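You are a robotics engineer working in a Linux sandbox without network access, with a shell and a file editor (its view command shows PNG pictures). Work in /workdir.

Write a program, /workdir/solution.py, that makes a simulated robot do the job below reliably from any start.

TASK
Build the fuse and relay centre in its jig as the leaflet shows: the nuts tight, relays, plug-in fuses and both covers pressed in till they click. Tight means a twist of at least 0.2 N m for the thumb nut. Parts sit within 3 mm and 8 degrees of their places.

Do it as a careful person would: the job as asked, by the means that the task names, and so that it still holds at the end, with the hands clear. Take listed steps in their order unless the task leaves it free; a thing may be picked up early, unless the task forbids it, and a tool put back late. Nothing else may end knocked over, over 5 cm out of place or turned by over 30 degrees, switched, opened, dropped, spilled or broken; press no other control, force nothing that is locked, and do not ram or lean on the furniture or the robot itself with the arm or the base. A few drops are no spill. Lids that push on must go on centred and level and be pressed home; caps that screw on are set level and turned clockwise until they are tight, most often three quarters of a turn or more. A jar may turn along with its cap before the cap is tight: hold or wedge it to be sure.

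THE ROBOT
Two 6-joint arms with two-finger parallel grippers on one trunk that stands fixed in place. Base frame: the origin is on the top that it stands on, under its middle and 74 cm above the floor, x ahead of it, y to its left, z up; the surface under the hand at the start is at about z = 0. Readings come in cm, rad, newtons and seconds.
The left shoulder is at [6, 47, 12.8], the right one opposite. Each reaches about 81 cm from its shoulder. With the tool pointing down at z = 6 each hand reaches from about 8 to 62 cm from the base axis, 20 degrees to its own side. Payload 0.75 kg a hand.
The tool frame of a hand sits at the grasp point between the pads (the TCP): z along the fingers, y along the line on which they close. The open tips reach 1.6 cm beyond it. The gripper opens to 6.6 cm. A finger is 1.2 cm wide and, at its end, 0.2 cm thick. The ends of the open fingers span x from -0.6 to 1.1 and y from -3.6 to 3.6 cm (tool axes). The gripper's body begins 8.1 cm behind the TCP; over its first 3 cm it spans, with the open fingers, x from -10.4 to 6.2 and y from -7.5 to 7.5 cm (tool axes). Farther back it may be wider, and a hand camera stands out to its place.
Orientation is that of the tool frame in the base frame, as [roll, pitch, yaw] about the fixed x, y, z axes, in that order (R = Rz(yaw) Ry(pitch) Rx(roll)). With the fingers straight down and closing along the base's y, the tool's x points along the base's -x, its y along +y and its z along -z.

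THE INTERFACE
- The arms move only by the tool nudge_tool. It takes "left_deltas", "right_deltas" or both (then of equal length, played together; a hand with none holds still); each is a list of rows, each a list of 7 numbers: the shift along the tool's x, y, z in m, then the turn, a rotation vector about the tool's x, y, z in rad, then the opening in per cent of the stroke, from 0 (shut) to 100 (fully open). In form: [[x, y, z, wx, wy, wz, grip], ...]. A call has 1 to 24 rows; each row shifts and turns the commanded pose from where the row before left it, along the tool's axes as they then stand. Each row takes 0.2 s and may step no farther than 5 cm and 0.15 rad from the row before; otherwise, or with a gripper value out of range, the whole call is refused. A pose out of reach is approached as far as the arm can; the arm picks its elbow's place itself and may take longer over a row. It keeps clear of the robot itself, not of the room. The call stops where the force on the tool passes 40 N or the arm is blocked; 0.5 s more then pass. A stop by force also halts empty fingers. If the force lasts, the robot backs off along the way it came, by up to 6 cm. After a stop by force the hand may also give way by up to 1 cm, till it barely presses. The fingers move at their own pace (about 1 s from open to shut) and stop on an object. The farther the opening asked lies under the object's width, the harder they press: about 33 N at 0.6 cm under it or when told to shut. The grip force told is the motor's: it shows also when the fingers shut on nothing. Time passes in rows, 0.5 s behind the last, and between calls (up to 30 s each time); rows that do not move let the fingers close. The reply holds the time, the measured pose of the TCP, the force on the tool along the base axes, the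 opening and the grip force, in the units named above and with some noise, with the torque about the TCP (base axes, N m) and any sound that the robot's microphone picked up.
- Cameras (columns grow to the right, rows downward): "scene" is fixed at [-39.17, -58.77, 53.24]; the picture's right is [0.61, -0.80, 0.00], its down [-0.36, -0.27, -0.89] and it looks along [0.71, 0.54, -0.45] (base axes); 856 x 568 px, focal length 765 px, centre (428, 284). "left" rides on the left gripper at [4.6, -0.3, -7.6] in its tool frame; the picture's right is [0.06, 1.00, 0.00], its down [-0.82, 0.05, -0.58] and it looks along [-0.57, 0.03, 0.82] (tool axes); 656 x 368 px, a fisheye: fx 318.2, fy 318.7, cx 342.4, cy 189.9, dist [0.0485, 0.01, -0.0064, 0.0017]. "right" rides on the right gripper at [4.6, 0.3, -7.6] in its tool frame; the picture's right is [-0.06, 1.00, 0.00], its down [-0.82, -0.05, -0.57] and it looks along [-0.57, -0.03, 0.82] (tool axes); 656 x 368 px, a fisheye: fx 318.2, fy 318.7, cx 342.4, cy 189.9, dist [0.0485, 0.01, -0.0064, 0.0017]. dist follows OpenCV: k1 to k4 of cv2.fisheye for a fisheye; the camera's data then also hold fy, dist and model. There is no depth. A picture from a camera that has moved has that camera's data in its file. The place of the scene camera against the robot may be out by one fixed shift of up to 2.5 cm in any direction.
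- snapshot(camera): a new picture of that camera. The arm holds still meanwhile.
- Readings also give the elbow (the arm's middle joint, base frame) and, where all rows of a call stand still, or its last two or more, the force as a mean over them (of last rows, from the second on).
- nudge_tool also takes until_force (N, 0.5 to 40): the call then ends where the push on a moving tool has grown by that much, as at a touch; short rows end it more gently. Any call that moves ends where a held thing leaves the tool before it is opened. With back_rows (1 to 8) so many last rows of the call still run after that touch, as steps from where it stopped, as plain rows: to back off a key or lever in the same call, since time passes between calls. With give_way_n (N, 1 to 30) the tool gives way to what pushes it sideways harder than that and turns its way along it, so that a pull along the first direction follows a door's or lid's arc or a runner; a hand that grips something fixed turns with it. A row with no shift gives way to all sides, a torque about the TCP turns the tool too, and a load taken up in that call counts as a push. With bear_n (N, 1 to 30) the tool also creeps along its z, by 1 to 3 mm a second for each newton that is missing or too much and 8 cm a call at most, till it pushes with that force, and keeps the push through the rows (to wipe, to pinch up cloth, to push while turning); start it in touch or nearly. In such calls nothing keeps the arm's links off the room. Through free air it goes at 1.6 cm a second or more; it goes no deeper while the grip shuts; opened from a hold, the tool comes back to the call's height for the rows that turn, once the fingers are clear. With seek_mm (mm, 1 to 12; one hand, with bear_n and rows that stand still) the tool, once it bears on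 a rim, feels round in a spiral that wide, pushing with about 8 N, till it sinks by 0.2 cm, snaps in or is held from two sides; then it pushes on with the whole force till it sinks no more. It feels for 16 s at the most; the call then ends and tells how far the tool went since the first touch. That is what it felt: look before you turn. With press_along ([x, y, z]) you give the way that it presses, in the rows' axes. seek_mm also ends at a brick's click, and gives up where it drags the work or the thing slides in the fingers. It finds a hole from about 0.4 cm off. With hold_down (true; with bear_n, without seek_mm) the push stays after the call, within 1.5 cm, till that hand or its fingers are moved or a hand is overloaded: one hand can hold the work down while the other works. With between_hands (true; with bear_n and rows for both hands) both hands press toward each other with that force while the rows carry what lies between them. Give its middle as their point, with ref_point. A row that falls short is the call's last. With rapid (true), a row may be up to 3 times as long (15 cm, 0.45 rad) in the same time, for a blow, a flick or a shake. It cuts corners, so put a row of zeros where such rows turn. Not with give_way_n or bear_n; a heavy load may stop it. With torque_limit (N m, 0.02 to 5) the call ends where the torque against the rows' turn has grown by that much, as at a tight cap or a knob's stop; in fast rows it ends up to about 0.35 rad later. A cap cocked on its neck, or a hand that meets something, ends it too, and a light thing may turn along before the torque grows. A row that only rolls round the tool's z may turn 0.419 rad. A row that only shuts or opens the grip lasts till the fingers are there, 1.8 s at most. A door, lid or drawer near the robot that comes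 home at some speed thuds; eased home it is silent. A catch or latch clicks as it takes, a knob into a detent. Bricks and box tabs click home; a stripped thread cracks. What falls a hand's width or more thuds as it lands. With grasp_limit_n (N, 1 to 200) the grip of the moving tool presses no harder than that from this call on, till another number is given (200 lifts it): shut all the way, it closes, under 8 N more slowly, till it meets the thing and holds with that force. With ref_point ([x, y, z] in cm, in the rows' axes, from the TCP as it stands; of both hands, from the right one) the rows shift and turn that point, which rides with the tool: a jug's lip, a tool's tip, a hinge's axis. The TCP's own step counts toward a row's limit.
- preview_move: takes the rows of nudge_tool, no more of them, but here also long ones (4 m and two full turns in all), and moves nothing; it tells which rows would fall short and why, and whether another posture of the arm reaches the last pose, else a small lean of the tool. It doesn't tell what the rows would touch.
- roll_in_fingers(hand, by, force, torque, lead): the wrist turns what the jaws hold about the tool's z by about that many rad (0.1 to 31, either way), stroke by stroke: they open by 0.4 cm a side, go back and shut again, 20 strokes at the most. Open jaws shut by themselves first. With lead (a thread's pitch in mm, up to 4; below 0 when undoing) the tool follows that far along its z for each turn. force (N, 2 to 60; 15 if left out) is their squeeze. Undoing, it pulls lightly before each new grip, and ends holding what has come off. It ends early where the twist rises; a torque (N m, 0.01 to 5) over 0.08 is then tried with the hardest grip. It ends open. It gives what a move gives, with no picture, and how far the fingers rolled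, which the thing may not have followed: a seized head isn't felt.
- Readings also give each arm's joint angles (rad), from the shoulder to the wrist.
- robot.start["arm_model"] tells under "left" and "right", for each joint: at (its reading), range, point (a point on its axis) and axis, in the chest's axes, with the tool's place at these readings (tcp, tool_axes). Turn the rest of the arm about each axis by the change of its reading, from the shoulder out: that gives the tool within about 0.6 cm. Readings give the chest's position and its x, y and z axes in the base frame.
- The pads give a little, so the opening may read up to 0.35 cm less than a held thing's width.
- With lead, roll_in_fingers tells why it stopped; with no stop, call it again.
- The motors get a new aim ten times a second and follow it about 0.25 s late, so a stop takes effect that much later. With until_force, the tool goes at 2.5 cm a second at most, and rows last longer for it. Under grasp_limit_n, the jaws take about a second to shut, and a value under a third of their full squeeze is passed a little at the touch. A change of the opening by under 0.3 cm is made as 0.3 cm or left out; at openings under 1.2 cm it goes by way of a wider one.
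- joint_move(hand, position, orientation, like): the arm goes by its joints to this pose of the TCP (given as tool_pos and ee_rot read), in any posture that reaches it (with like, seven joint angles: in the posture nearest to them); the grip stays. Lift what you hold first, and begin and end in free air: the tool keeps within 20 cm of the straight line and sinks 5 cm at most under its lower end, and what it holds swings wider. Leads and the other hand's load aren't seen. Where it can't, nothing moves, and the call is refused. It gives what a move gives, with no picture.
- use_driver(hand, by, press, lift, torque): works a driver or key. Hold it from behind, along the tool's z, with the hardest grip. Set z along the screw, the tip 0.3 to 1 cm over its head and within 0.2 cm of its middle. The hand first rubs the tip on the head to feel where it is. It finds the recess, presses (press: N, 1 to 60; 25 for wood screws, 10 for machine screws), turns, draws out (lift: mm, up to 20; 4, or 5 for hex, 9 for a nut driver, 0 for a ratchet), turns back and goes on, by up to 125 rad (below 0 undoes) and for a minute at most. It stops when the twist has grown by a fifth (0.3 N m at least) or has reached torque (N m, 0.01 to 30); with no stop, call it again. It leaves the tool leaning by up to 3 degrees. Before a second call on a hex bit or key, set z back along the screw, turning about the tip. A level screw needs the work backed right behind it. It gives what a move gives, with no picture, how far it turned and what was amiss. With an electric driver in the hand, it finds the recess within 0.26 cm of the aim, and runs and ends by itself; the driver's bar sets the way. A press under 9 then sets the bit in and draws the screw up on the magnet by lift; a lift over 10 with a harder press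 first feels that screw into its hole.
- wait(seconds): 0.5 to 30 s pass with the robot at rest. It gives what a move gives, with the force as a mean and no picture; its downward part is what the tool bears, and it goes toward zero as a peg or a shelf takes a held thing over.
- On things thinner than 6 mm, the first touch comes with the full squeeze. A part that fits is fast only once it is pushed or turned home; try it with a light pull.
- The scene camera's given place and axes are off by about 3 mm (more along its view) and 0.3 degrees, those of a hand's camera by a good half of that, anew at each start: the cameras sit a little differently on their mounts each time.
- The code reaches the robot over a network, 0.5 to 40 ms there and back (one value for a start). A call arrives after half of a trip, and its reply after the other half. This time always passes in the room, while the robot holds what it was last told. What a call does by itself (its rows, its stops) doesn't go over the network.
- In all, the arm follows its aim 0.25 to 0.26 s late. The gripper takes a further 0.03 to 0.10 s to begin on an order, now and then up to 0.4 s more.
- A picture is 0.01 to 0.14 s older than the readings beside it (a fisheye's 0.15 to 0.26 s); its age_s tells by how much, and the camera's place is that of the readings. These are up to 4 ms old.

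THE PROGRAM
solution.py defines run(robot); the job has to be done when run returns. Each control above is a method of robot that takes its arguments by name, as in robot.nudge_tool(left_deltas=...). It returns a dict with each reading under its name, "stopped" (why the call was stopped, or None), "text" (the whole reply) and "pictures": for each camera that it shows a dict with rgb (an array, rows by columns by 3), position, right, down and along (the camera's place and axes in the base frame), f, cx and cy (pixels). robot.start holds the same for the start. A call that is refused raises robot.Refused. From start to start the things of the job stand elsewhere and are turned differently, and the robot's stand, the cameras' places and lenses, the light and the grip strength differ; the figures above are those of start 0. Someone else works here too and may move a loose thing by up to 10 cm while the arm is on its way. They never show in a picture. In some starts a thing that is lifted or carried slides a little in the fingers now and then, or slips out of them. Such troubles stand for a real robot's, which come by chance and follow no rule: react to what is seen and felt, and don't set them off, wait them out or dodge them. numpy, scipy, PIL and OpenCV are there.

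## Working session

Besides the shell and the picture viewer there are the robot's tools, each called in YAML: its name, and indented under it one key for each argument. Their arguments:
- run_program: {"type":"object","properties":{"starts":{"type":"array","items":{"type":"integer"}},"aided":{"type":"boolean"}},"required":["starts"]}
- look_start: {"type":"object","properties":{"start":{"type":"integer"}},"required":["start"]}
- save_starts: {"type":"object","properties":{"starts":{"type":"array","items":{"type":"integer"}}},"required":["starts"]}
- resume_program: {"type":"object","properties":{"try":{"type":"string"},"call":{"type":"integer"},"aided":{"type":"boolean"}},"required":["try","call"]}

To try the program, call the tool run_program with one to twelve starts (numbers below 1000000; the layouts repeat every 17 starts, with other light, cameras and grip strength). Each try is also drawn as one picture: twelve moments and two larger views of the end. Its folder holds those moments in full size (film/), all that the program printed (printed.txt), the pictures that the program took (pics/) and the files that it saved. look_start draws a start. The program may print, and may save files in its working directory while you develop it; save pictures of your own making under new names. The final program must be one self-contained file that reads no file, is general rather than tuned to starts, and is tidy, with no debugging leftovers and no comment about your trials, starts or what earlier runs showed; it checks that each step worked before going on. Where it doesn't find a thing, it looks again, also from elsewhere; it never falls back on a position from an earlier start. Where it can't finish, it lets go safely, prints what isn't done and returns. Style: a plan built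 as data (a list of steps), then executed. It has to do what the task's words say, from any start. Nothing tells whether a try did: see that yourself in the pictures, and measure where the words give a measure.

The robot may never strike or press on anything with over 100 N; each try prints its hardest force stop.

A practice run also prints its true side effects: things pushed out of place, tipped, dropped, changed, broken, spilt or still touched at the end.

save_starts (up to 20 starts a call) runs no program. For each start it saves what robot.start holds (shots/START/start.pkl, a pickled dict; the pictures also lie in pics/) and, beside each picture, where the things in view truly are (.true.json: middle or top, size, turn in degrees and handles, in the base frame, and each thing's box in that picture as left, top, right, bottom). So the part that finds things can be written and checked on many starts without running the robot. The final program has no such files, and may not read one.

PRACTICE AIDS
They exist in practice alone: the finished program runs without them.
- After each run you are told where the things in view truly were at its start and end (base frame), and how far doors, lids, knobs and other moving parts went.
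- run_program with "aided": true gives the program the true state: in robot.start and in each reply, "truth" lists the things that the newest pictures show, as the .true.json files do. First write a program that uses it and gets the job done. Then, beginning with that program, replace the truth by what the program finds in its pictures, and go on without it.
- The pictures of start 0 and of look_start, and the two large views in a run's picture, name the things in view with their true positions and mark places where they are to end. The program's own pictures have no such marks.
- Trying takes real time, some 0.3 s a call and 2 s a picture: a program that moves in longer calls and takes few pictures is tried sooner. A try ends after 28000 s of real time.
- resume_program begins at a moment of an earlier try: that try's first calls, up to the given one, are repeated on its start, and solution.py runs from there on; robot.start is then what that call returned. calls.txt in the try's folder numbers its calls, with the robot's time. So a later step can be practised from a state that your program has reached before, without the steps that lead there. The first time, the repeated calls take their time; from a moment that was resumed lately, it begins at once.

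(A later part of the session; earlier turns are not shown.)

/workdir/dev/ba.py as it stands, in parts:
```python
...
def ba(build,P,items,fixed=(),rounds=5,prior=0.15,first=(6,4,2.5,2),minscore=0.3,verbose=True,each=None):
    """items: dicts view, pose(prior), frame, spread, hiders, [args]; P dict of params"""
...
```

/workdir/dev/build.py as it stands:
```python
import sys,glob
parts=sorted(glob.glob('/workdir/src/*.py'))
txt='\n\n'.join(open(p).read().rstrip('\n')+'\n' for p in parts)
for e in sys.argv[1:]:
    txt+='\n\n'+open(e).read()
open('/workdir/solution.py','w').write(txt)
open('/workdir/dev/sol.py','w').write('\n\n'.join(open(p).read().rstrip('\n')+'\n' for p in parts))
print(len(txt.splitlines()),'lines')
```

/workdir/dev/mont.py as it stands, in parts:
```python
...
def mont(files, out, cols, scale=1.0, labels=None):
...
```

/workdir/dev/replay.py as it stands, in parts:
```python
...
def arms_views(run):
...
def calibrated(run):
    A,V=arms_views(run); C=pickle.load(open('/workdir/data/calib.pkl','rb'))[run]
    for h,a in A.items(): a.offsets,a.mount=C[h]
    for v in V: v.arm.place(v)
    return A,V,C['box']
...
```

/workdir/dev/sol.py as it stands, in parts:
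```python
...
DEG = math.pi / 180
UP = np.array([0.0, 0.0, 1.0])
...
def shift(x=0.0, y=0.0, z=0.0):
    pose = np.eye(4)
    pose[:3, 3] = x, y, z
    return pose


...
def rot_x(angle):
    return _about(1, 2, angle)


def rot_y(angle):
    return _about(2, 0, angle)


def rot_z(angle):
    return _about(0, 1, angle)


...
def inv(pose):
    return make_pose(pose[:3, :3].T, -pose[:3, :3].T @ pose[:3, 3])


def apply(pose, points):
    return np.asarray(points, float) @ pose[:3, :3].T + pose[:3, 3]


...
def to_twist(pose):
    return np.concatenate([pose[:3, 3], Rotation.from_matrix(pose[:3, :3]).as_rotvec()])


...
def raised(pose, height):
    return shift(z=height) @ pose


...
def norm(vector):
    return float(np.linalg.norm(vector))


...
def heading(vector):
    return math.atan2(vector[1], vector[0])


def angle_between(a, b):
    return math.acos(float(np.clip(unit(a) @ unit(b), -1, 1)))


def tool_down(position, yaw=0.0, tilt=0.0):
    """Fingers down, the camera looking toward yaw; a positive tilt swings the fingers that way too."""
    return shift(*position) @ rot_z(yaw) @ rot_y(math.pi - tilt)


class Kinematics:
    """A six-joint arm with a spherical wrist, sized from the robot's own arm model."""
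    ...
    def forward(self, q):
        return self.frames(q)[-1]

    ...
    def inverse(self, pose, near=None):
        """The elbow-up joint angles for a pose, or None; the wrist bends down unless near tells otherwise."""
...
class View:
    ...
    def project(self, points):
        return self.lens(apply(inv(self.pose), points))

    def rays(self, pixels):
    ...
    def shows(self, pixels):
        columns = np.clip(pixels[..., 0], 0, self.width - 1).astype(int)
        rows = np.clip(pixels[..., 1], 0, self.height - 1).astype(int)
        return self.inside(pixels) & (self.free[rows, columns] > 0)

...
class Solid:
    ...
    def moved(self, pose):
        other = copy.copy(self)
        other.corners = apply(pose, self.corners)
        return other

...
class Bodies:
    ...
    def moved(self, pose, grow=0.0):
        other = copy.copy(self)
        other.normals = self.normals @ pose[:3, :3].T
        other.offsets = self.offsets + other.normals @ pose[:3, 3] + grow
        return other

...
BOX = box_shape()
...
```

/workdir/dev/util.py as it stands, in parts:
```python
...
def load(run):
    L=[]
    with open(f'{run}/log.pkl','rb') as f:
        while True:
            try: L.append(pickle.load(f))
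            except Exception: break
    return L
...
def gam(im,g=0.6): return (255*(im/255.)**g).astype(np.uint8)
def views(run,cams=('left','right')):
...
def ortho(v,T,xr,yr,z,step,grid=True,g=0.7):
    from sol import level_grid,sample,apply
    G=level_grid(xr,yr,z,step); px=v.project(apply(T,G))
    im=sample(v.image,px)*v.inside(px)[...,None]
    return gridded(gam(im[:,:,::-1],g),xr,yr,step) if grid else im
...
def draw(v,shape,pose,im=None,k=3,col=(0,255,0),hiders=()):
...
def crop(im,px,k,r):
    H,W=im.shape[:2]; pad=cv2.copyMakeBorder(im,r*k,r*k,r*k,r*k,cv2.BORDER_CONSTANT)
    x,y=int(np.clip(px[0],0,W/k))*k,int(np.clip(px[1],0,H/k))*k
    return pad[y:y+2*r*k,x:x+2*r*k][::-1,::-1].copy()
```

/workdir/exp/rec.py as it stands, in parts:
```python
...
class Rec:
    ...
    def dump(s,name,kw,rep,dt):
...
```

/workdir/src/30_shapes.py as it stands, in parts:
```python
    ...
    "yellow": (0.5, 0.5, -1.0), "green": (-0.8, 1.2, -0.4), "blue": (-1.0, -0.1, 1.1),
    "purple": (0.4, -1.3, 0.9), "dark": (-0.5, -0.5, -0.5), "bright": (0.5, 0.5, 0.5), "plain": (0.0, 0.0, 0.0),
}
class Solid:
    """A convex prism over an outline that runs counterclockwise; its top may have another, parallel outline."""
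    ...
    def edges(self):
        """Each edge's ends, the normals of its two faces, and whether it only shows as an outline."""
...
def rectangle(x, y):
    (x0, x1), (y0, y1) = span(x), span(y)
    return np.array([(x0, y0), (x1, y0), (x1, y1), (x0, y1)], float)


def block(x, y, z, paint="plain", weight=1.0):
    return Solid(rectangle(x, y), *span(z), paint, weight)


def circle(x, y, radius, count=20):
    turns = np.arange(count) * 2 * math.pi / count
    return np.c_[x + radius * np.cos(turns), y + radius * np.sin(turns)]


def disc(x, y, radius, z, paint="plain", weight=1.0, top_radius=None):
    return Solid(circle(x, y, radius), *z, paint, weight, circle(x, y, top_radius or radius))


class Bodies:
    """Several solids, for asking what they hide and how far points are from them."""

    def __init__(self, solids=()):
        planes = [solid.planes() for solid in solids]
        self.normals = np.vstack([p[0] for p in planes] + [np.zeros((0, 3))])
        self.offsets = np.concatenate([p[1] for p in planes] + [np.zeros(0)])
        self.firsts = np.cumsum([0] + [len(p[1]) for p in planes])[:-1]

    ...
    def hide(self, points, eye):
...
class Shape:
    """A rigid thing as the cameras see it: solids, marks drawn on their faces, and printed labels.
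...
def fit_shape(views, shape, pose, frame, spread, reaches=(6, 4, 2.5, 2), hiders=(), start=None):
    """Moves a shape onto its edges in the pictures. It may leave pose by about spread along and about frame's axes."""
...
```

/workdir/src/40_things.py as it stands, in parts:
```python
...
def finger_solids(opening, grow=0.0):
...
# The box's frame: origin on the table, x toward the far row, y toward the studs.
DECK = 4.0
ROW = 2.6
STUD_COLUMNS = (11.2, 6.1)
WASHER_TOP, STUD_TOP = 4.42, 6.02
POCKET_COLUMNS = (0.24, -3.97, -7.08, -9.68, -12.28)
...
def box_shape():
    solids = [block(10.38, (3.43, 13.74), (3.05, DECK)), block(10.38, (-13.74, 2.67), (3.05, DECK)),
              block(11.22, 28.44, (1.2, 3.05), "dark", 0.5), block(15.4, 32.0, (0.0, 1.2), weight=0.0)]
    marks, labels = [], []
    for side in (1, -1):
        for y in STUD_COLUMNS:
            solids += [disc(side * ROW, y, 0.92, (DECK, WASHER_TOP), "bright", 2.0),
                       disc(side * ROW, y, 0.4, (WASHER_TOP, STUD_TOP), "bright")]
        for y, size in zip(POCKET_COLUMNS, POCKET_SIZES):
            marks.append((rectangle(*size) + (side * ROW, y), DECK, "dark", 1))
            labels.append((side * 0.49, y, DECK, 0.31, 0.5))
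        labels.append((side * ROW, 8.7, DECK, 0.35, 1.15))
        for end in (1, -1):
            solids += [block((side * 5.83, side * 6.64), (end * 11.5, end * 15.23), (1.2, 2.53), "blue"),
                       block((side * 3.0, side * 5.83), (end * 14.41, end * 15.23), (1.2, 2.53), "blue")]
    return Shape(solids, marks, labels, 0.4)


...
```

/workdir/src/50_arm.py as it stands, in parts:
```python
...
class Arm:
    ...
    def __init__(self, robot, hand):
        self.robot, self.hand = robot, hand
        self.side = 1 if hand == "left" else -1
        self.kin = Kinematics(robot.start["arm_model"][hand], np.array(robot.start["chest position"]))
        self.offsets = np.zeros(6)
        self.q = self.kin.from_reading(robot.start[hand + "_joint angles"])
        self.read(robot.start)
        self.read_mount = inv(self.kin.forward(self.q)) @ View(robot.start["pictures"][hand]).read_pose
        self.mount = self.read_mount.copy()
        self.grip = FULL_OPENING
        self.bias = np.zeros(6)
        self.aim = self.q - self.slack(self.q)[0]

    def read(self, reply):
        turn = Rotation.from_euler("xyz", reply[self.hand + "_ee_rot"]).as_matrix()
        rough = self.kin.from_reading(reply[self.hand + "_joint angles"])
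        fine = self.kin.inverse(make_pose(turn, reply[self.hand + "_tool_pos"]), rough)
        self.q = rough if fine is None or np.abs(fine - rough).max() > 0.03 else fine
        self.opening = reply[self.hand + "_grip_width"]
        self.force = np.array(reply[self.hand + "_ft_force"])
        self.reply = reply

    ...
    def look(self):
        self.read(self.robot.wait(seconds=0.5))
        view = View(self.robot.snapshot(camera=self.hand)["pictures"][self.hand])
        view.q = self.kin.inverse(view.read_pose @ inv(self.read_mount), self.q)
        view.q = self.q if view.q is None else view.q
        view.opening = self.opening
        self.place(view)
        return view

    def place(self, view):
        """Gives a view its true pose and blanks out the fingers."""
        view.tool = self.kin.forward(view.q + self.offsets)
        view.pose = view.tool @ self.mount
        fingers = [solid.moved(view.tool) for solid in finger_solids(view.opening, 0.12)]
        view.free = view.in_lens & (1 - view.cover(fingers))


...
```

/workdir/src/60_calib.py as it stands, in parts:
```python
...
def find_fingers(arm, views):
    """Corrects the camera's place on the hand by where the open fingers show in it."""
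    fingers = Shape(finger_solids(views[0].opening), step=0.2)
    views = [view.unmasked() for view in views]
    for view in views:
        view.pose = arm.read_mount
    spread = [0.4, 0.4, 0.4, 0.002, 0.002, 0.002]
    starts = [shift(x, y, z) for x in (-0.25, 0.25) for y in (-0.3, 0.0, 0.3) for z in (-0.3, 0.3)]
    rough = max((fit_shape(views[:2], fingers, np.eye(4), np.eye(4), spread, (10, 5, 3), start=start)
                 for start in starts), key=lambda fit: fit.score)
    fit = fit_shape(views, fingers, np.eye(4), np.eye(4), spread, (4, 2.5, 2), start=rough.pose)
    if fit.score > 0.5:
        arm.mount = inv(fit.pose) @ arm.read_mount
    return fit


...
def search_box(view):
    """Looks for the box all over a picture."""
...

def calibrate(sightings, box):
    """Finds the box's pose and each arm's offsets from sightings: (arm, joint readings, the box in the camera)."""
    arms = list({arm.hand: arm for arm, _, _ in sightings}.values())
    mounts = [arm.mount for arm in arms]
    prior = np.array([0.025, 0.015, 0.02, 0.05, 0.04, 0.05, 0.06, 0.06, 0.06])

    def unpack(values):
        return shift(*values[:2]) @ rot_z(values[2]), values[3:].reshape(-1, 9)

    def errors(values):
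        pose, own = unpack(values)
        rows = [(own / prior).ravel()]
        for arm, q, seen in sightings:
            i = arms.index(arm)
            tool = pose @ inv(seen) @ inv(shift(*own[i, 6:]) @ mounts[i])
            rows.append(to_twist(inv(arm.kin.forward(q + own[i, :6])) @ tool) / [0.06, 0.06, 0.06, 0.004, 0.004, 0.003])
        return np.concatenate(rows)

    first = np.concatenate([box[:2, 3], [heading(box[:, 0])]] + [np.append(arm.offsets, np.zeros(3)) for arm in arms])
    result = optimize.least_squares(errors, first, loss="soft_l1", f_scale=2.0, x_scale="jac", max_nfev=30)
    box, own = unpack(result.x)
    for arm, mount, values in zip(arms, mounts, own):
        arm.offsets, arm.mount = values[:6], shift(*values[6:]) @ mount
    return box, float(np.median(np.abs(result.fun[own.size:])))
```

View /workdir/tmp/a.png

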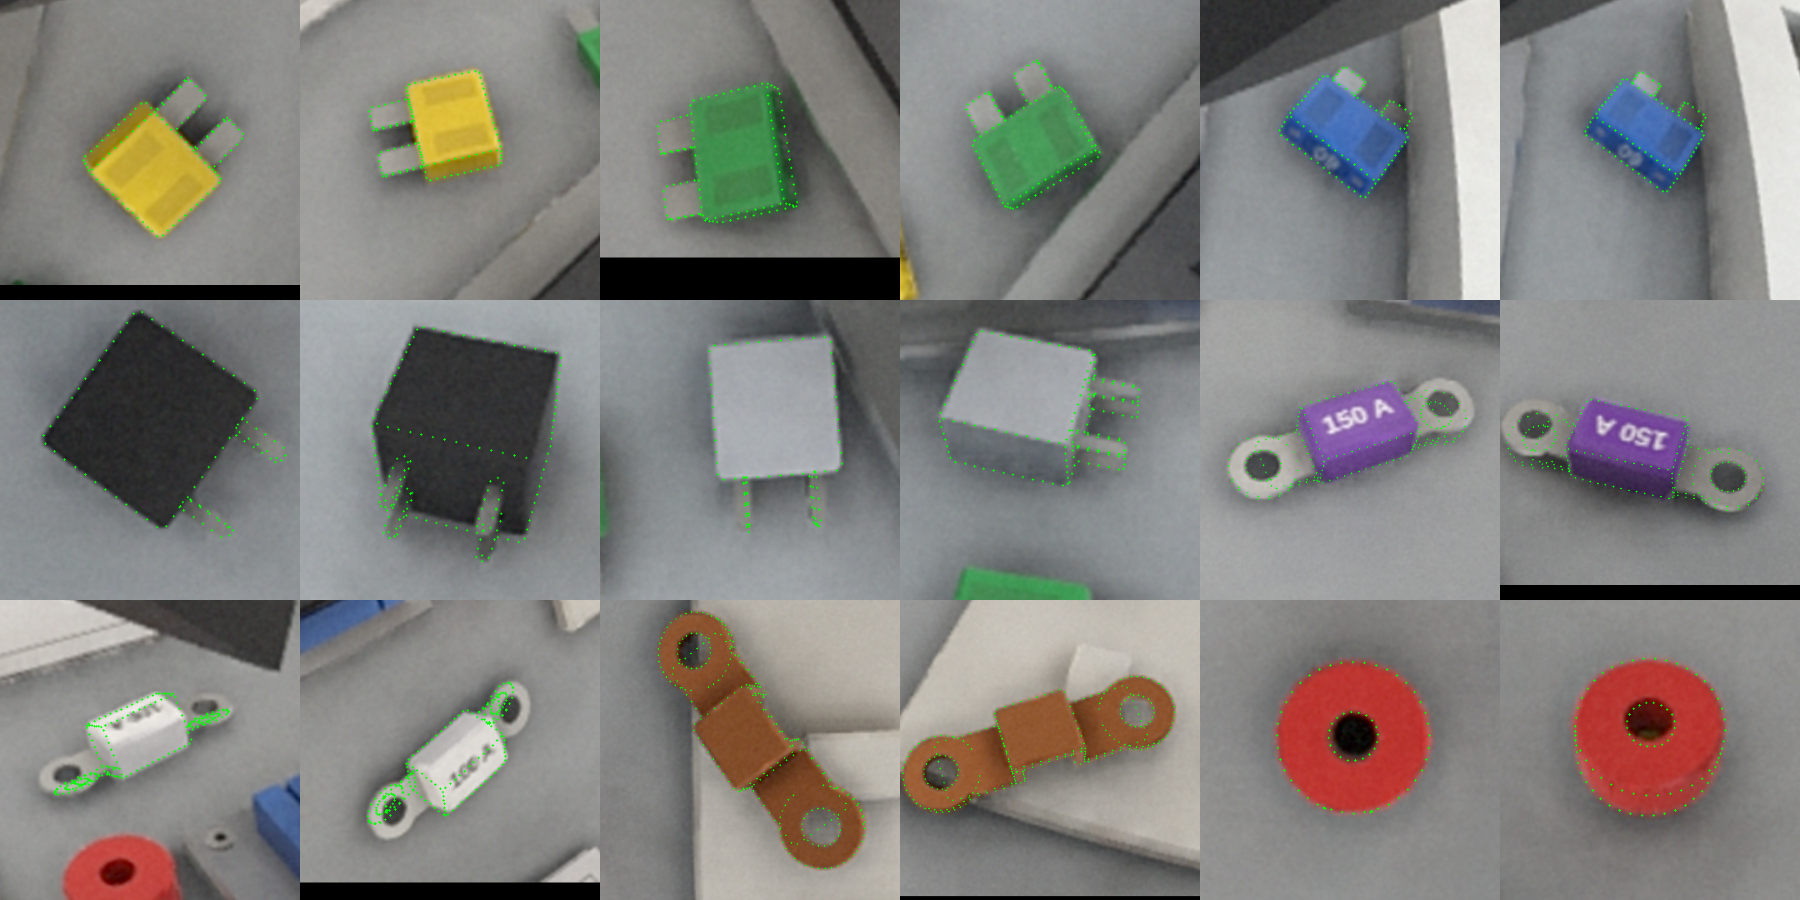

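```bash
cd /workdir; export OMP_NUM_THREADS=1 OPENBLAS_NUM_THREADS=1; python3 - <<'E'
s=open('src/40_things.py').read()
s=s.replace("DECK = 4.0","DECK = 3.6").replace("4.42, 6.02","4.02, 5.62").replace("(3.05, DECK)","(2.65, DECK)").replace("(1.2, 3.05)","(0.8, 2.65)").replace("(0.0, 1.2)","(0.0, 0.8)").replace("(1.2, 2.53)","(0.8, 2.13)")
open('src/40_things.py','w').write(s)
s=open('src/50_arm.py').read()
s=s.replace('''        self.kin = Kinematics(robot.start["arm_model"][hand], np.array(robot.start["chest position"]))
''','''        self.read_kin = Kinematics(robot.start["arm_model"][hand], np.array(robot.start["chest position"]))
        self.kin = copy.copy(self.read_kin)
''')
s=s.replace("fine = self.kin.inverse(make_pose","fine = self.read_kin.inverse(make_pose").replace("view.q = self.kin.inverse(view.read_pose","view.q = self.read_kin.inverse(view.read_pose")
open('src/50_arm.py','w').write(s)
s=open('src/60_calib.py').read()
a=s.index("def calibrate")
s=s[:a]+'''def calibrate(sightings, box):
    """Finds the box's pose and each arm's errors from sightings: (arm, joint readings, the box in the camera).

    An arm's errors are its six joint offsets, the shift of its camera and how far its shoulder has sunk.
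    """
    arms = list({arm.hand: arm for arm, _, _ in sightings}.values())
    usual = np.array([0.0] * 9 + [0.4])
    spread = np.array([0.025, 0.015, 0.02, 0.05, 0.04, 0.05, 0.06, 0.06, 0.06, 0.15])

    def unpack(values):
        return shift(*values[:2]) @ rot_z(values[2]), values[3:].reshape(-1, 10)

    def errors(values):
        pose, own = unpack(values)
        rows = [((own - usual) / spread).ravel()]
        for arm, q, seen in sightings:
            mine = own[arms.index(arm)]
            expected = raised(arm.read_kin.forward(q + mine[:6]), -mine[9])
            tool = pose @ inv(shift(*mine[6:9]) @ arm.finger_mount @ seen)
            rows.append(to_twist(inv(expected) @ tool) / [0.06, 0.06, 0.06, 0.004, 0.004, 0.003])
        return np.concatenate(rows)

    first = np.concatenate([box[:2, 3], [heading(box[:, 0])]] + [usual] * len(arms))
    result = optimize.least_squares(errors, first, loss="soft_l1", f_scale=2.0, x_scale="jac", max_nfev=30)
    box, own = unpack(result.x)
    for arm, mine in zip(arms, own):
        arm.offsets, arm.mount = mine[:6], shift(*mine[6:9]) @ arm.finger_mount
        arm.kin.shoulder = arm.read_kin.shoulder - mine[9] * UP
    return box, float(np.median(np.abs(result.fun[own.size:])))
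'''
s=s.replace("        arm.mount = inv(fit.pose) @ arm.read_mount","        arm.mount = arm.finger_mount = inv(fit.pose) @ arm.read_mount")
open('src/60_calib.py','w').write(s)
s=open('src/50_arm.py').read()
s=s.replace("        self.mount = self.read_mount.copy()","        self.mount = self.finger_mount = self.read_mount")
s=s.replace("""        fingers = [solid.moved(view.tool) for solid in finger_solids(view.opening, 0.12)]
""","""        seen_tool = view.pose @ inv(self.finger_mount)
        fingers = [solid.moved(seen_tool) for solid in finger_solids(view.opening, 0.1)]
""")
open('src/50_arm.py','w').write(s)
s=open('dev/replay.py').read()
s=s.replace("a.offsets,a.mount=C[h]","a.offsets,a.mount,a.finger_mount,a.kin.shoulder=C[h]")
open('dev/replay.py','w').write(s)
E
python3 dev/build.py; cat > dev/tcal.py <<'E'
from replay import *
import os
out=pickle.load(open('data/calib.pkl','rb'))
for run in sys.argv[1:]:
    A,V=arms_views(run); S=[]
    for h,a in A.items():
        W=[v for v in V if v.hand==h and (v.tag=='box' or '005' in run)]
        a.fs=find_fingers(a,W[:8]).score
        for v in W:
            a.place(v); f=search_box(v)
            if f.score>0.6 and f.seen>150: S.append((a,v.q,inv(v.pose)@f.pose)); box=f.pose
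    box,e=calibrate(S,box)
    print(run[5:],'box',box[:2,3].round(1),round(heading(box[:,0])/DEG,1),'e',round(e,2),[round(a.kin.shoulder[2],2) for a in A.values()])
    out[run]={'box':box,**{h:(a.offsets,a.mount,a.finger_mount,a.kin.shoulder) for h,a in A.items()}}
out['runs/006_start17']=out['runs/005_start17']
pickle.dump(out,open('data/calib.pkl','wb'))
E
python3 dev/tcal.py runs/005_* runs/007* runs/008*; cat > tmp/f.py <<'E'
import sys; sys.path.insert(0,'dev')
from replay import *
A,V,box=calibrated('runs/006_start17')
ims=[gam(v.rgb[::-1,::-1,::-1][60:,100:560].copy(),1.2) for v in V if v.n in(168,173,178,262,267,272)]
mont(ims,'tmp/a.png',3,1.3)
E
python3 tmp/f.py
```

```text
831 lines
005_start0 box [31.3  3.2] 0.4 e 0.42 [np.float64(12.51), np.float64(12.34)]
005_start17 box [31.   2.9] 0.2 e 0.37 [np.float64(12.45), np.float64(12.29)]
005_start34 box [31.2  3.1] 0.4 e 0.54 [np.float64(12.45), np.float64(12.22)]
005_start4 box [30.9 -6.5] 0.9 e 0.49 [np.float64(12.35), np.float64(12.48)]
007_start1 box [30.7 -7.1] -0.4 e 1.84 [np.float64(12.18), np.float64(12.28)]
008_start0 box [31.   3.2] 0.2 e 1.64 [np.float64(12.06), np.float64(12.07)]
008_start11 box [30.9 -7.4] -0.4 e 1.52 [np.float64(12.26), np.float64(12.08)]
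008_start12 box [30.2  3.2] 0.2 e 1.9 [np.float64(12.21), np.float64(11.93)]
008_start13 box [30.5 -7.2] -0.5 e 1.33 [np.float64(12.25), np.float64(12.15)]
008_start15 box [30.4 -2.3] -0.7 e 1.75 [np.float64(12.24), np.float64(11.59)]
008_start2 box [31.   2.8] -0.1 e 1.74 [np.float64(12.02), np.float64(11.87)]
008_start3 box [30.  3.] -0.1 e 2.36 [np.float64(11.54), np.float64(11.93)]
008_start5 box [30.8  2.6] -1.0 e 1.37 [np.float64(12.24), np.float64(11.99)]
008_start6 box [30.4 -7.1] 0.8 e 1.8 [np.float64(12.16), np.float64(12.11)]
008_start7 box [30.6 -7.4] 0.4 e 1.72 [np.float64(11.7), np.float64(12.27)]
008_start8 box [30.6 -2. ] -0.0 e 1.81 [np.float64(11.74), np.float64(12.17)]
008_start9 box [30.1  3.2] -0.8 e 1.84 [np.float64(12.21), np.float64(11.94)]
```

View /workdir/tmp/a.png

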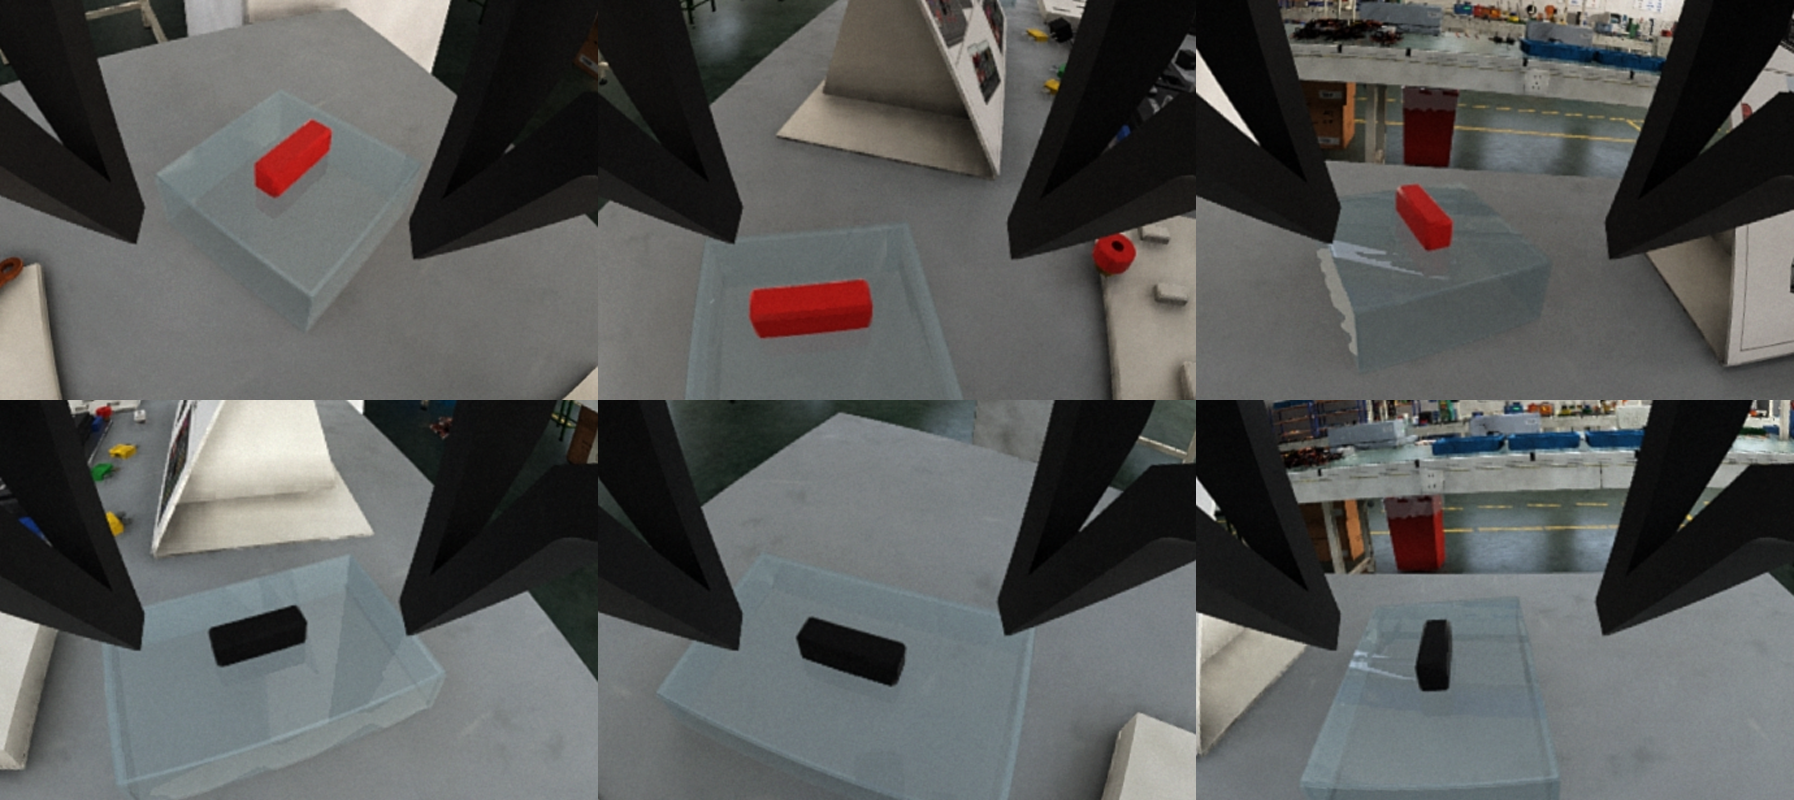

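```bash
cd /workdir; export OMP_NUM_THREADS=1 OPENBLAS_NUM_THREADS=1; sed -i 's/"bright": (0.5, 0.5, 0.5), "plain": (0.0, 0.0, 0.0),/"bright": (0.5, 0.5, 0.5),\n    "tint": (-4.0, 1.7, 2.3), "plain": (0.0, 0.0, 0.0),/' src/30_shapes.py; python3 dev/build.py; cat > dev/bacover.py <<'E'
from replay import *
from ba import ba
A,V6,box=calibrated('runs/006_start17')
class O:
    def __init__(s,p): s.__dict__=p
def cover(paint):
    def build(p):
        a=O(p); return Shape([block(a.x,a.y,(a.z0,a.h),'tint'),block((a.ox-a.hx/2,a.ox+a.hx/2),(a.oy-a.hy/2,a.oy+a.hy/2),(a.h,a.ht),paint,1.5)],step=0.3037)
    return build
def tri(W,px):
    M=np.zeros((3,3));b=np.zeros(3)
    for v,p in zip(W,px):
        d=v.rays(np.array(p,float)); Q=np.eye(3)-np.outer(d,d); M+=Q; b+=Q@v.pose[:3,3]
    return np.linalg.solve(M,b)
def px(u,w,k): return (655-((u-598*(k%3))/1.3+100),367-((w-400*(k//3))/1.3+60))
ims=[]
for paint,ns,pp,P in (('red',(168,173,178),[px(293,158,0),px(811,308,1),px(1424,217,2)],dict(x=11,y=10.8,z0=0,h=4.5,ht=5.8,hx=4.4,hy=1.2,ox=0,oy=0)),('dark',(262,267,272),[px(258,635,3),px(851,651,4),px(1434,655,5)],dict(x=11,y=17,z0=0,h=3.3,ht=4.6,hx=1.2,hy=4.4,ox=0,oy=0))):
    W=[v for v in V6 if v.n in ns]; c=tri(W,pp); print(c)
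    P['h']=c[2]-.65; P['ht']=c[2]+.65; build=cover(paint); F=shift(c[0],c[1],0); sp=[.5,.5,.1,.01,.01,.2]
    f=max((fit_shape(W,build(P),F@rot_z(y*DEG),F,sp,(12,8,5,3)) for y in range(0,180,10)),key=lambda f:f.score)
    for k in range(3):
        f=fit_shape(W,build(P),f.pose,F,sp,(8,5,3,2)); print(f.score,f.pose[:3,3])
        items=[dict(view=v,pose=f.pose,frame=F,spread=[.08,.08,.08,.005,.005,.005]) for v in W]
        P=ba(build,P,items,fixed=('z0','ox','oy')[:3 if k<2 else 1],rounds=4,first=(8,4,2.5,2),verbose=False,minscore=.1,prior=.5)
    ims+=[draw(it['view'],it['S'],it['fit'],k=2)[::-1,::-1][120:,200:1120] for it in items]
mont(ims,'tmp/a.png',3,0.62)
A,V,box=calibrated('runs/007_start1'); V={v.n:v for v in V}
a=[ortho(V[59],np.eye(4),(16,42),(10,38),0.8,.05),ortho(V[65],np.eye(4),(16,42),(10,38),0.8,.05),ortho(V[125],np.eye(4),(16,42),(-52,-24),2.2,.05),ortho(V[131],np.eye(4),(16,42),(-52,-24),2.2,.05)]
b=np.hstack([cv2.resize(i,(427,396)) for i in a]); c=cv2.imread('tmp/a.png'); cv2.imwrite('tmp/a.png',np.vstack([c[:,:1708],b]))
E
python3 dev/bacover.py
```

```text
832 lines
[57.369 41.8    5.325]
0.24079640396422722 [57.429 41.909 -0.206]
{'x': 11.12, 'y': 11.08, 'z0': 0.0, 'h': 4.52, 'ht': 6.3, 'hx': 4.9, 'hy': 1.38, 'ox': 0.0, 'oy': 0.0}
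0.41479441178237947 [57.376 41.902 -0.008]
{'x': 11.13, 'y': 11.09, 'z0': 0.0, 'h': 4.38, 'ht': 6.23, 'hx': 4.93, 'hy': 1.31, 'ox': 0.0, 'oy': 0.0}
0.42008335963275484 [57.384 41.895  0.104]
{'x': 11.12, 'y': 11.08, 'z0': 0.0, 'h': 4.31, 'ht': 6.17, 'hx': 4.92, 'hy': 1.3, 'ox': 0.01, 'oy': 0.0}
[ 55.989 -31.546   4.206]
0.3050525374633754 [ 56.015 -31.607  -0.173]
{'x': 10.97, 'y': 17.06, 'z0': 0.0, 'h': 3.51, 'ht': 5.24, 'hx': 1.35, 'hy': 4.89, 'ox': 0.0, 'oy': 0.0}
0.40653349814853906 [ 56.025 -31.621  -0.075]
{'x': 10.96, 'y': 17.02, 'z0': 0.0, 'h': 3.45, 'ht': 5.18, 'hx': 1.36, 'hy': 4.88, 'ox': 0.0, 'oy': 0.0}
0.41517315392089194 [ 56.016 -31.62   -0.006]
{'x': 10.94, 'y': 16.98, 'z0': 0.0, 'h': 3.42, 'ht': 5.13, 'hx': 1.37, 'hy': 4.87, 'ox': -0.0, 'oy': -0.02}
```

View /workdir/tmp/a.png

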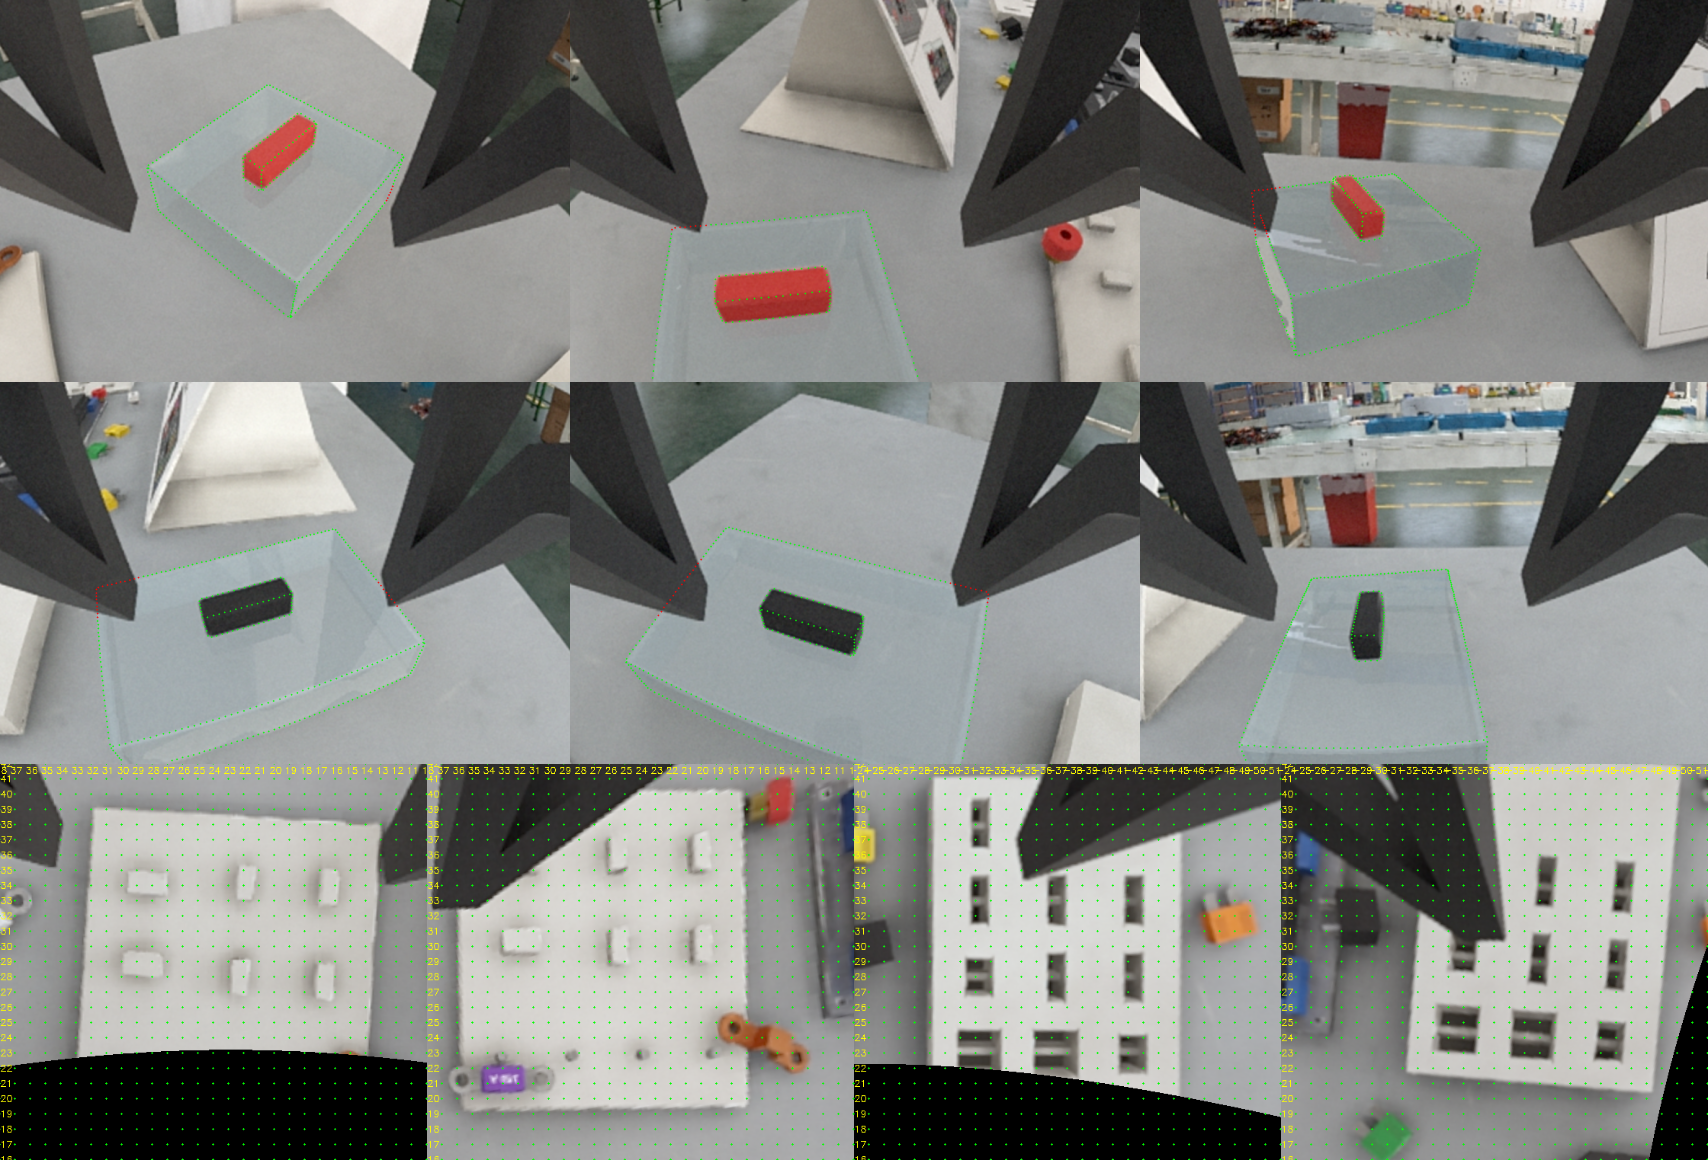

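```bash
cd /workdir; export OMP_NUM_THREADS=1 OPENBLAS_NUM_THREADS=1
cat > src/45_kinds.py <<'E'
# ---------------------------------------------------------------- the loose parts

TIP = np.array([0.32, 0.0, 1.5])
UPRIGHT, ON_FACE, ON_EDGE, UPSIDE_DOWN = np.eye(4), rot_y(math.pi / 2), rot_x(math.pi / 2), rot_x(math.pi)


class Grip:
    """A way to hold a part: the tool's pose in the part's frame. Only a final grip can fit the part."""

    def __init__(self, pose, width, cost, final):
        self.pose, self.width, self.cost, self.final = pose, width, cost, final


class Kind:
    """A kind of part. Its frame is in its middle, with z up once it is fitted.

    core is the middle of what the fingers take. rests are the ways it lies, the likeliest first.
    turns are the turns about z that leave it looking the same.
    """

    def __init__(self, name, paint, shape, core, rests, grips, turns=2):
        self.name, self.paint, self.shape, self.rests, self.grips = name, paint, shape, rests, grips
        self.core = np.array([0.0, 0.0, core])
        self.turns = [rot_z(2 * math.pi * i / turns) for i in range(turns)]
        self.corners = np.vstack([solid.corners for solid in shape.solids])
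        self.points = surface_points(shape.solids, 0.7)
        self.radius = float(np.linalg.norm(self.corners, axis=1).max())

    def lying(self, rest, x, y, yaw, level=0.0):
        return shift(x, y, level - apply(rest, self.corners)[:, 2].min()) @ rot_z(yaw) @ rest


def grips_around(core, sides, final_tilts, depths=(0.55, 0.35, 0.15, -0.05)):
    """Grips from all round, for each (yaw, width, cost) of a pair of faces, with the tips so deep past the core."""
    grips = []
    for yaw, width, cost in sides:
        for turn in (yaw, yaw + math.pi):
            for tilt in sorted({*range(-180, 180, 15), *final_tilts}):
                for depth in depths:
                    pose = tool_down((0, 0, core), turn, tilt * DEG) @ shift(*(depth * UP - TIP))
                    grips.append(Grip(pose, width, cost + 1.5 * (depths[0] - depth), tilt in final_tilts))
    return grips


def plug_kind(name, paint, size, body, pins, pin_size):
    top = size[2] / 2
    solids = [block(*size[:2], (top - body, top), paint)]
    for x, y in pins:
        solids.append(Solid(rectangle(*pin_size) + (x, y), -top, top - body, weight=0.7))
    sides = [(0.0, size[1], 0.0), (math.pi / 2, size[0], 0.8)]
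    rests = [ON_FACE, ON_EDGE, UPRIGHT, UPSIDE_DOWN]
    core = top - body / 2
    return Kind(name, paint, Shape(solids, step=0.2), core, rests, grips_around(core + 0.15, sides, (0, -15, -30, -38)))


def four(x, y):
    return [(x, y), (x, -y), (-x, y), (-x, -y)]


def fuse_kind(amps, paint):
    return plug_kind(f"{amps} A fuse", paint, (0.86, 2.9, 3.4), 2.15, [(0, 0.82), (0, -0.82)], (0.08, 0.8))


def strip_kind(amps, paint):
    solids, marks = [block(2.62, 1.62, 1.4, paint)], []
    arc = [(2.55 + 0.9 * math.cos(a), 0.9 * math.sin(a)) for a in np.linspace(-2.25, 2.25, 15)]
    for end in (1, -1):
        solids += [disc(end * 2.55, 0, 0.9, (-0.68, -0.55), weight=0.0), block((end * 1.31, end * 2.55), 1.4, (-0.68, -0.55), weight=0.0)]
        for outline in (end * np.array([(1.25, -0.7)] + arc + [(1.25, 0.7)]), circle(end * 2.55, 0, 0.44)):
            marks += [(outline, -0.55, "plain", 1), (outline, -0.68, "plain", -1)]
    grips = grips_around(0.15, [(0.0, 1.62, 0.0)], (0, -15, -30))
    return Kind(f"{amps} A strip fuse", paint, Shape(solids, marks, step=0.2), 0.0, [UPRIGHT, ON_EDGE, UPSIDE_DOWN], grips)


def busbar_kind():
    solids, marks = [block(1.58, 1.78, (0.46, 0.7), "copper")], []
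    for end in (1, -1):
        solids += [disc(0, end * 2.6, 1.0, (-0.7, -0.46), "copper"), block(1.58, (end * 0.89, end * 2.6), (-0.7, -0.46), "copper"),
                   block(1.58, (end * 0.65, end * 0.89), (-0.7, 0.46), "copper")]
        marks += [(circle(0, end * 2.6, 0.45), -0.46, "plain", 1), (circle(0, end * 2.6, 0.45), -0.7, "plain", -1)]
    grips = grips_around(0.3, [(0.0, 1.78, 0.0)], (0, -15, -30))
    return Kind("busbar", "copper", Shape(solids, marks, step=0.2), 0.0, [UPRIGHT, ON_FACE, UPSIDE_DOWN], grips)


def nut_kind():
    solids = [disc(0, 0, 1.3, (-0.1, 1.05), "red"), disc(0, 0, 0.71, (-1.05, -0.1), weight=0.7)]
    marks = [(circle(0, 0, 0.42), 1.05, "dark", 1), (circle(0, 0, 0.42), -1.05, "dark", -1)]
    grips = grips_around(0.48, [(yaw * DEG, 2.6, 0.0) for yaw in range(0, 180, 15)], (), (0.45, 0.25))
    grips += [Grip(tool_down((0, 0, 0.25 + TIP[2]), yaw * DEG), 2.6, 0.0, True) for yaw in range(0, 360, 15)]
    rests = [UPRIGHT, ON_FACE, rot_y(61 * DEG), UPSIDE_DOWN]
    return Kind("thumb nut", "red", Shape(solids, marks, step=0.2), 0.48, rests, grips, turns=24)


def cover_kind(name, paint, length, height):
    solids = [block(11.05, length, (-height / 2, height / 2), "tint"), block(1.35, 4.9, (height / 2, height / 2 + 1.75), paint, 1.5)]
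    grips = [grip for grip in grips_around(height / 2 + 0.9, [(math.pi / 2, 1.35, 0.0)], (0, -15, 15), (0.5, 0.25)) if grip.final]
    return Kind(name, paint, Shape(solids), height / 2 + 0.9, [UPRIGHT], grips)


BUSBAR, NUT = busbar_kind(), nut_kind()
STRIP_150, STRIP_100 = strip_kind(150, "purple"), strip_kind(100, "bright")
POWER_RELAY = plug_kind("power relay", "dark", (2.58, 2.78, 3.6), 2.52, four(0.55, 0.85), (0.6, 0.14))
MICRO_RELAY = plug_kind("micro relay", "plain", (1.5, 2.2, 3.5), 2.41, four(0.33, 0.63), (0.42, 0.14))
FUSE_20, FUSE_30, FUSE_40, FUSE_60 = fuse_kind(20, "yellow"), fuse_kind(30, "green"), fuse_kind(40, "orange"), fuse_kind(60, "blue")
STUD_COVER, SOCKET_COVER = cover_kind("stud cover", "red", 11.05, 4.4), cover_kind("socket cover", "dark", 17.05, 3.45)


class Part:
    """One loose or fitted part, where it was last seen."""

    def __init__(self, kind, pose, score=0.0):
        self.kind, self.pose, self.score = kind, pose, score
        self.fitted = False

    @property
    def core(self):
        return apply(self.pose, self.kind.core)
E
python3 - <<'E'
s=open('src/30_shapes.py').read()
s=s.replace('''class Bodies:''','''def surface_points(solids, step):
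    """Points along the edges of solids, about step apart."""
    points = np.vstack([np.linspace(a, b, int(norm(b - a) / step) + 2) for solid in solids for a, b, *_ in solid.edges()])
    return points[np.unique(np.round(points / (0.6 * step)), axis=0, return_index=True)[1]]


class Bodies:''')
open('src/30_shapes.py','w').write(s)
E
cat > src/65_recognise.py <<'E'
# ---------------------------------------------------------------- telling how a part lies

def reaches_for(views, point, lengths):
    """Lengths at a point, as numbers of pixels."""
    scale = np.mean([view.focal[0] / norm(view.pose[:3, 3] - point) for view in views])
    return [max(2.0, round(2 * length * scale) / 2) for length in lengths]


def refit(views, kind, pose, hiders, spread=(0.4, 0.4, 0.2, 0.1, 0.1, 0.15), lengths=(0.35, 0.2, 0.12, 0.08)):
    core = apply(pose, kind.core)
    return fit_shape(views, kind.shape, pose, shift(*core), spread, reaches_for(views, core, lengths), hiders)


def recognise(views, kind, core, hiders, rests=None):
    """The best fits of a kind of part about a place, the best first."""
    level, tilted = (0.5, 0.5, 0.4, 0.015, 0.015, 0.2), (0.4, 0.4, 0.4, 0.2, 0.2, 0.15)
    rough = []
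    for order, rest in enumerate(kind.rests[:rests]):
        on_axis = abs(rest[2, 2]) > 0.99
        for yaw in np.arange(0, 360 / len(kind.turns) if on_axis else 360, 18) * DEG:
            pose = shift(*core) @ rot_z(yaw) @ rest @ shift(*-kind.core)
            fit = refit(views[:2], kind, pose, hiders, level, (0.55, 0.3))
            rough.append((fit.score * (0.93 if order else 1.0), order, fit.pose))
    fits, tried = [], []
    for _, order, pose in sorted(rough, key=lambda entry: -entry[0]):
        if len(tried) < 7 and not any(turn_between(kind, pose, other) < 20 * DEG for other in tried):
            tried.append(pose)
            flat, leaning = refit(views, kind, pose, hiders, level), refit(views, kind, pose, hiders, tilted, (0.45, 0.3, 0.2, 0.12))
            leaning = refit(views, kind, leaning.pose, hiders, tilted, (0.2, 0.12, 0.08))
            leaning.score *= 0.92
            fits.append(max(flat, leaning, key=lambda fit: fit.score))
            fits[-1].score *= 0.93 if order else 1.0
    return sorted(fits, key=lambda fit: -fit.score)


def turn_between(kind, a, b):
    """The angle between two poses of a part, but for the turns that leave it the same."""
    traces = [np.trace(a[:3, :3].T @ b[:3, :3] @ turn[:3, :3]) for turn in kind.turns]
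    return math.acos(float(np.clip((max(traces) - 1) / 2, -1, 1)))
E
python3 dev/build.py; cat > tmp/f.py <<'E'
import sys; sys.path.insert(0,'dev')
from replay import *
import time
A,V6,box=calibrated('runs/006_start17'); V6=[v for v in V6 if v.n>60]
A,V5,box=calibrated('runs/005_start17'); H=[BOX.bodies.moved(box)]
ims=[]
for kind,c in ((FUSE_20,[42.6,6.3,.45]),(FUSE_30,[40.8,0,.45]),(FUSE_60,[35.1,-18.1,.45]),(POWER_RELAY,[17.6,-14.7,1.3]),(POWER_RELAY,[40.2,-13.2,1.5]),(MICRO_RELAY,[20.9,-5.7,.75]),(STRIP_150,[18.1,18.9,.7]),(STRIP_100,[43,19.3,.7]),(BUSBAR,[37.4,42.6,2]),(NUT,[33.9,48.7,1.5]),(STUD_COVER,[57.4,41.8,5.3]),(SOCKET_COVER,[56,-31.5,4.2])):
    c=np.array(c,float); W=[v for v in V6+V5 if v.shows(v.project(c+np.array([[2,0,0],[-2,0,0],[0,2,0],[0,-2,0]]))).all() and not H[0].hide(c[None],v.pose[:3,3])[0]]
    W=sorted(W,key=lambda v:norm(v.pose[:3,3]-c))[:2]; t=time.time()
    F=recognise(W,kind,c+[.3,0,0],H); f=F[0]
    print(kind.name,'t',round(time.time()-t,1),[(round(g.score,2),round(turn_between(kind,f.pose,g.pose)/DEG)) for g in F[:5]],f.pose[:3,3].round(2),'tilt',round(angle_between(f.pose[:3,2],UP)/DEG),'d',[round(norm(v.pose[:3,3]-c)) for v in W])
    ims+=[crop(draw(v,kind.shape,f.pose,k=2),v.project(c),2,70) for v in W]
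mont([cv2.resize(i,(220,220)) for i in ims],'tmp/a.png',8)
E
python3 tmp/f.py
```

```text
998 lines
20 A fuse t 0.6 [(0.83, 0), (0.58, 180), (0.47, 90), (0.33, 90), (0.32, 90)] [43.06  6.37  0.47] tilt 90 d [22, 22]
30 A fuse t 0.6 [(0.64, 0), (0.55, 180), (0.42, 97), (0.33, 120), (0.3, 119)] [41.43 -0.07  0.34] tilt 90 d [21, 22]
60 A fuse t 0.6 [(0.73, 0), (0.58, 179), (0.43, 81), (0.36, 89), (0.35, 91)] [ 35.96 -18.23   0.11] tilt 90 d [23, 24]
power relay t 0.8 [(0.79, 0), (0.67, 90), (0.57, 91), (0.53, 180), (0.49, 119)] [ 17.84 -14.29   0.71] tilt 1 d [15, 15]
power relay t 0.7 [(0.4, 0), (0.38, 92), (0.35, 121), (0.33, 82), (0.32, 175)] [ 41.68 -13.55   0.72] tilt 93 d [22, 23]
micro relay t 0.7 [(0.56, 0), (0.54, 176), (0.5, 86), (0.36, 119), (0.35, 90)] [21.85 -4.74  0.79] tilt 90 d [15, 15]
150 A strip fuse t 0.5 [(0.6, 0), (0.4, 91), (0.39, 89), (0.38, 172), (0.26, 80)] [18.54 18.7   0.87] tilt 1 d [15, 15]
100 A strip fuse t 0.5 [(0.51, 0), (0.5, 13), (0.45, 105), (0.43, 73), (0.42, 72)] [43.63 19.36  0.42] tilt 7 d [26, 27]
busbar t 1.1 [(0.49, 0), (0.23, 156), (0.19, 72), (0.17, 65), (0.17, 102)] [37.65 42.53  1.89] tilt 16 d [14, 15]
thumb nut t 0.5 [(0.86, 0), (0.54, 180), (0.45, 44), (0.41, 43), (0.41, 40)] [34.14 48.62  0.99] tilt 1 d [14, 14]
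stud cover t 0.5 [(0.47, 0), (0.43, 0), (0.23, 90), (0.06, 33), (0.04, 46)] [57.39 41.89  2.36] tilt 0 d [18, 23]
socket cover t 0.4 [(0.45, 0), (0.11, 19), (0.07, 78), (0.07, 37), (0.04, 64)] [ 56.02 -31.6    1.72] tilt 0 d [20, 22]
```

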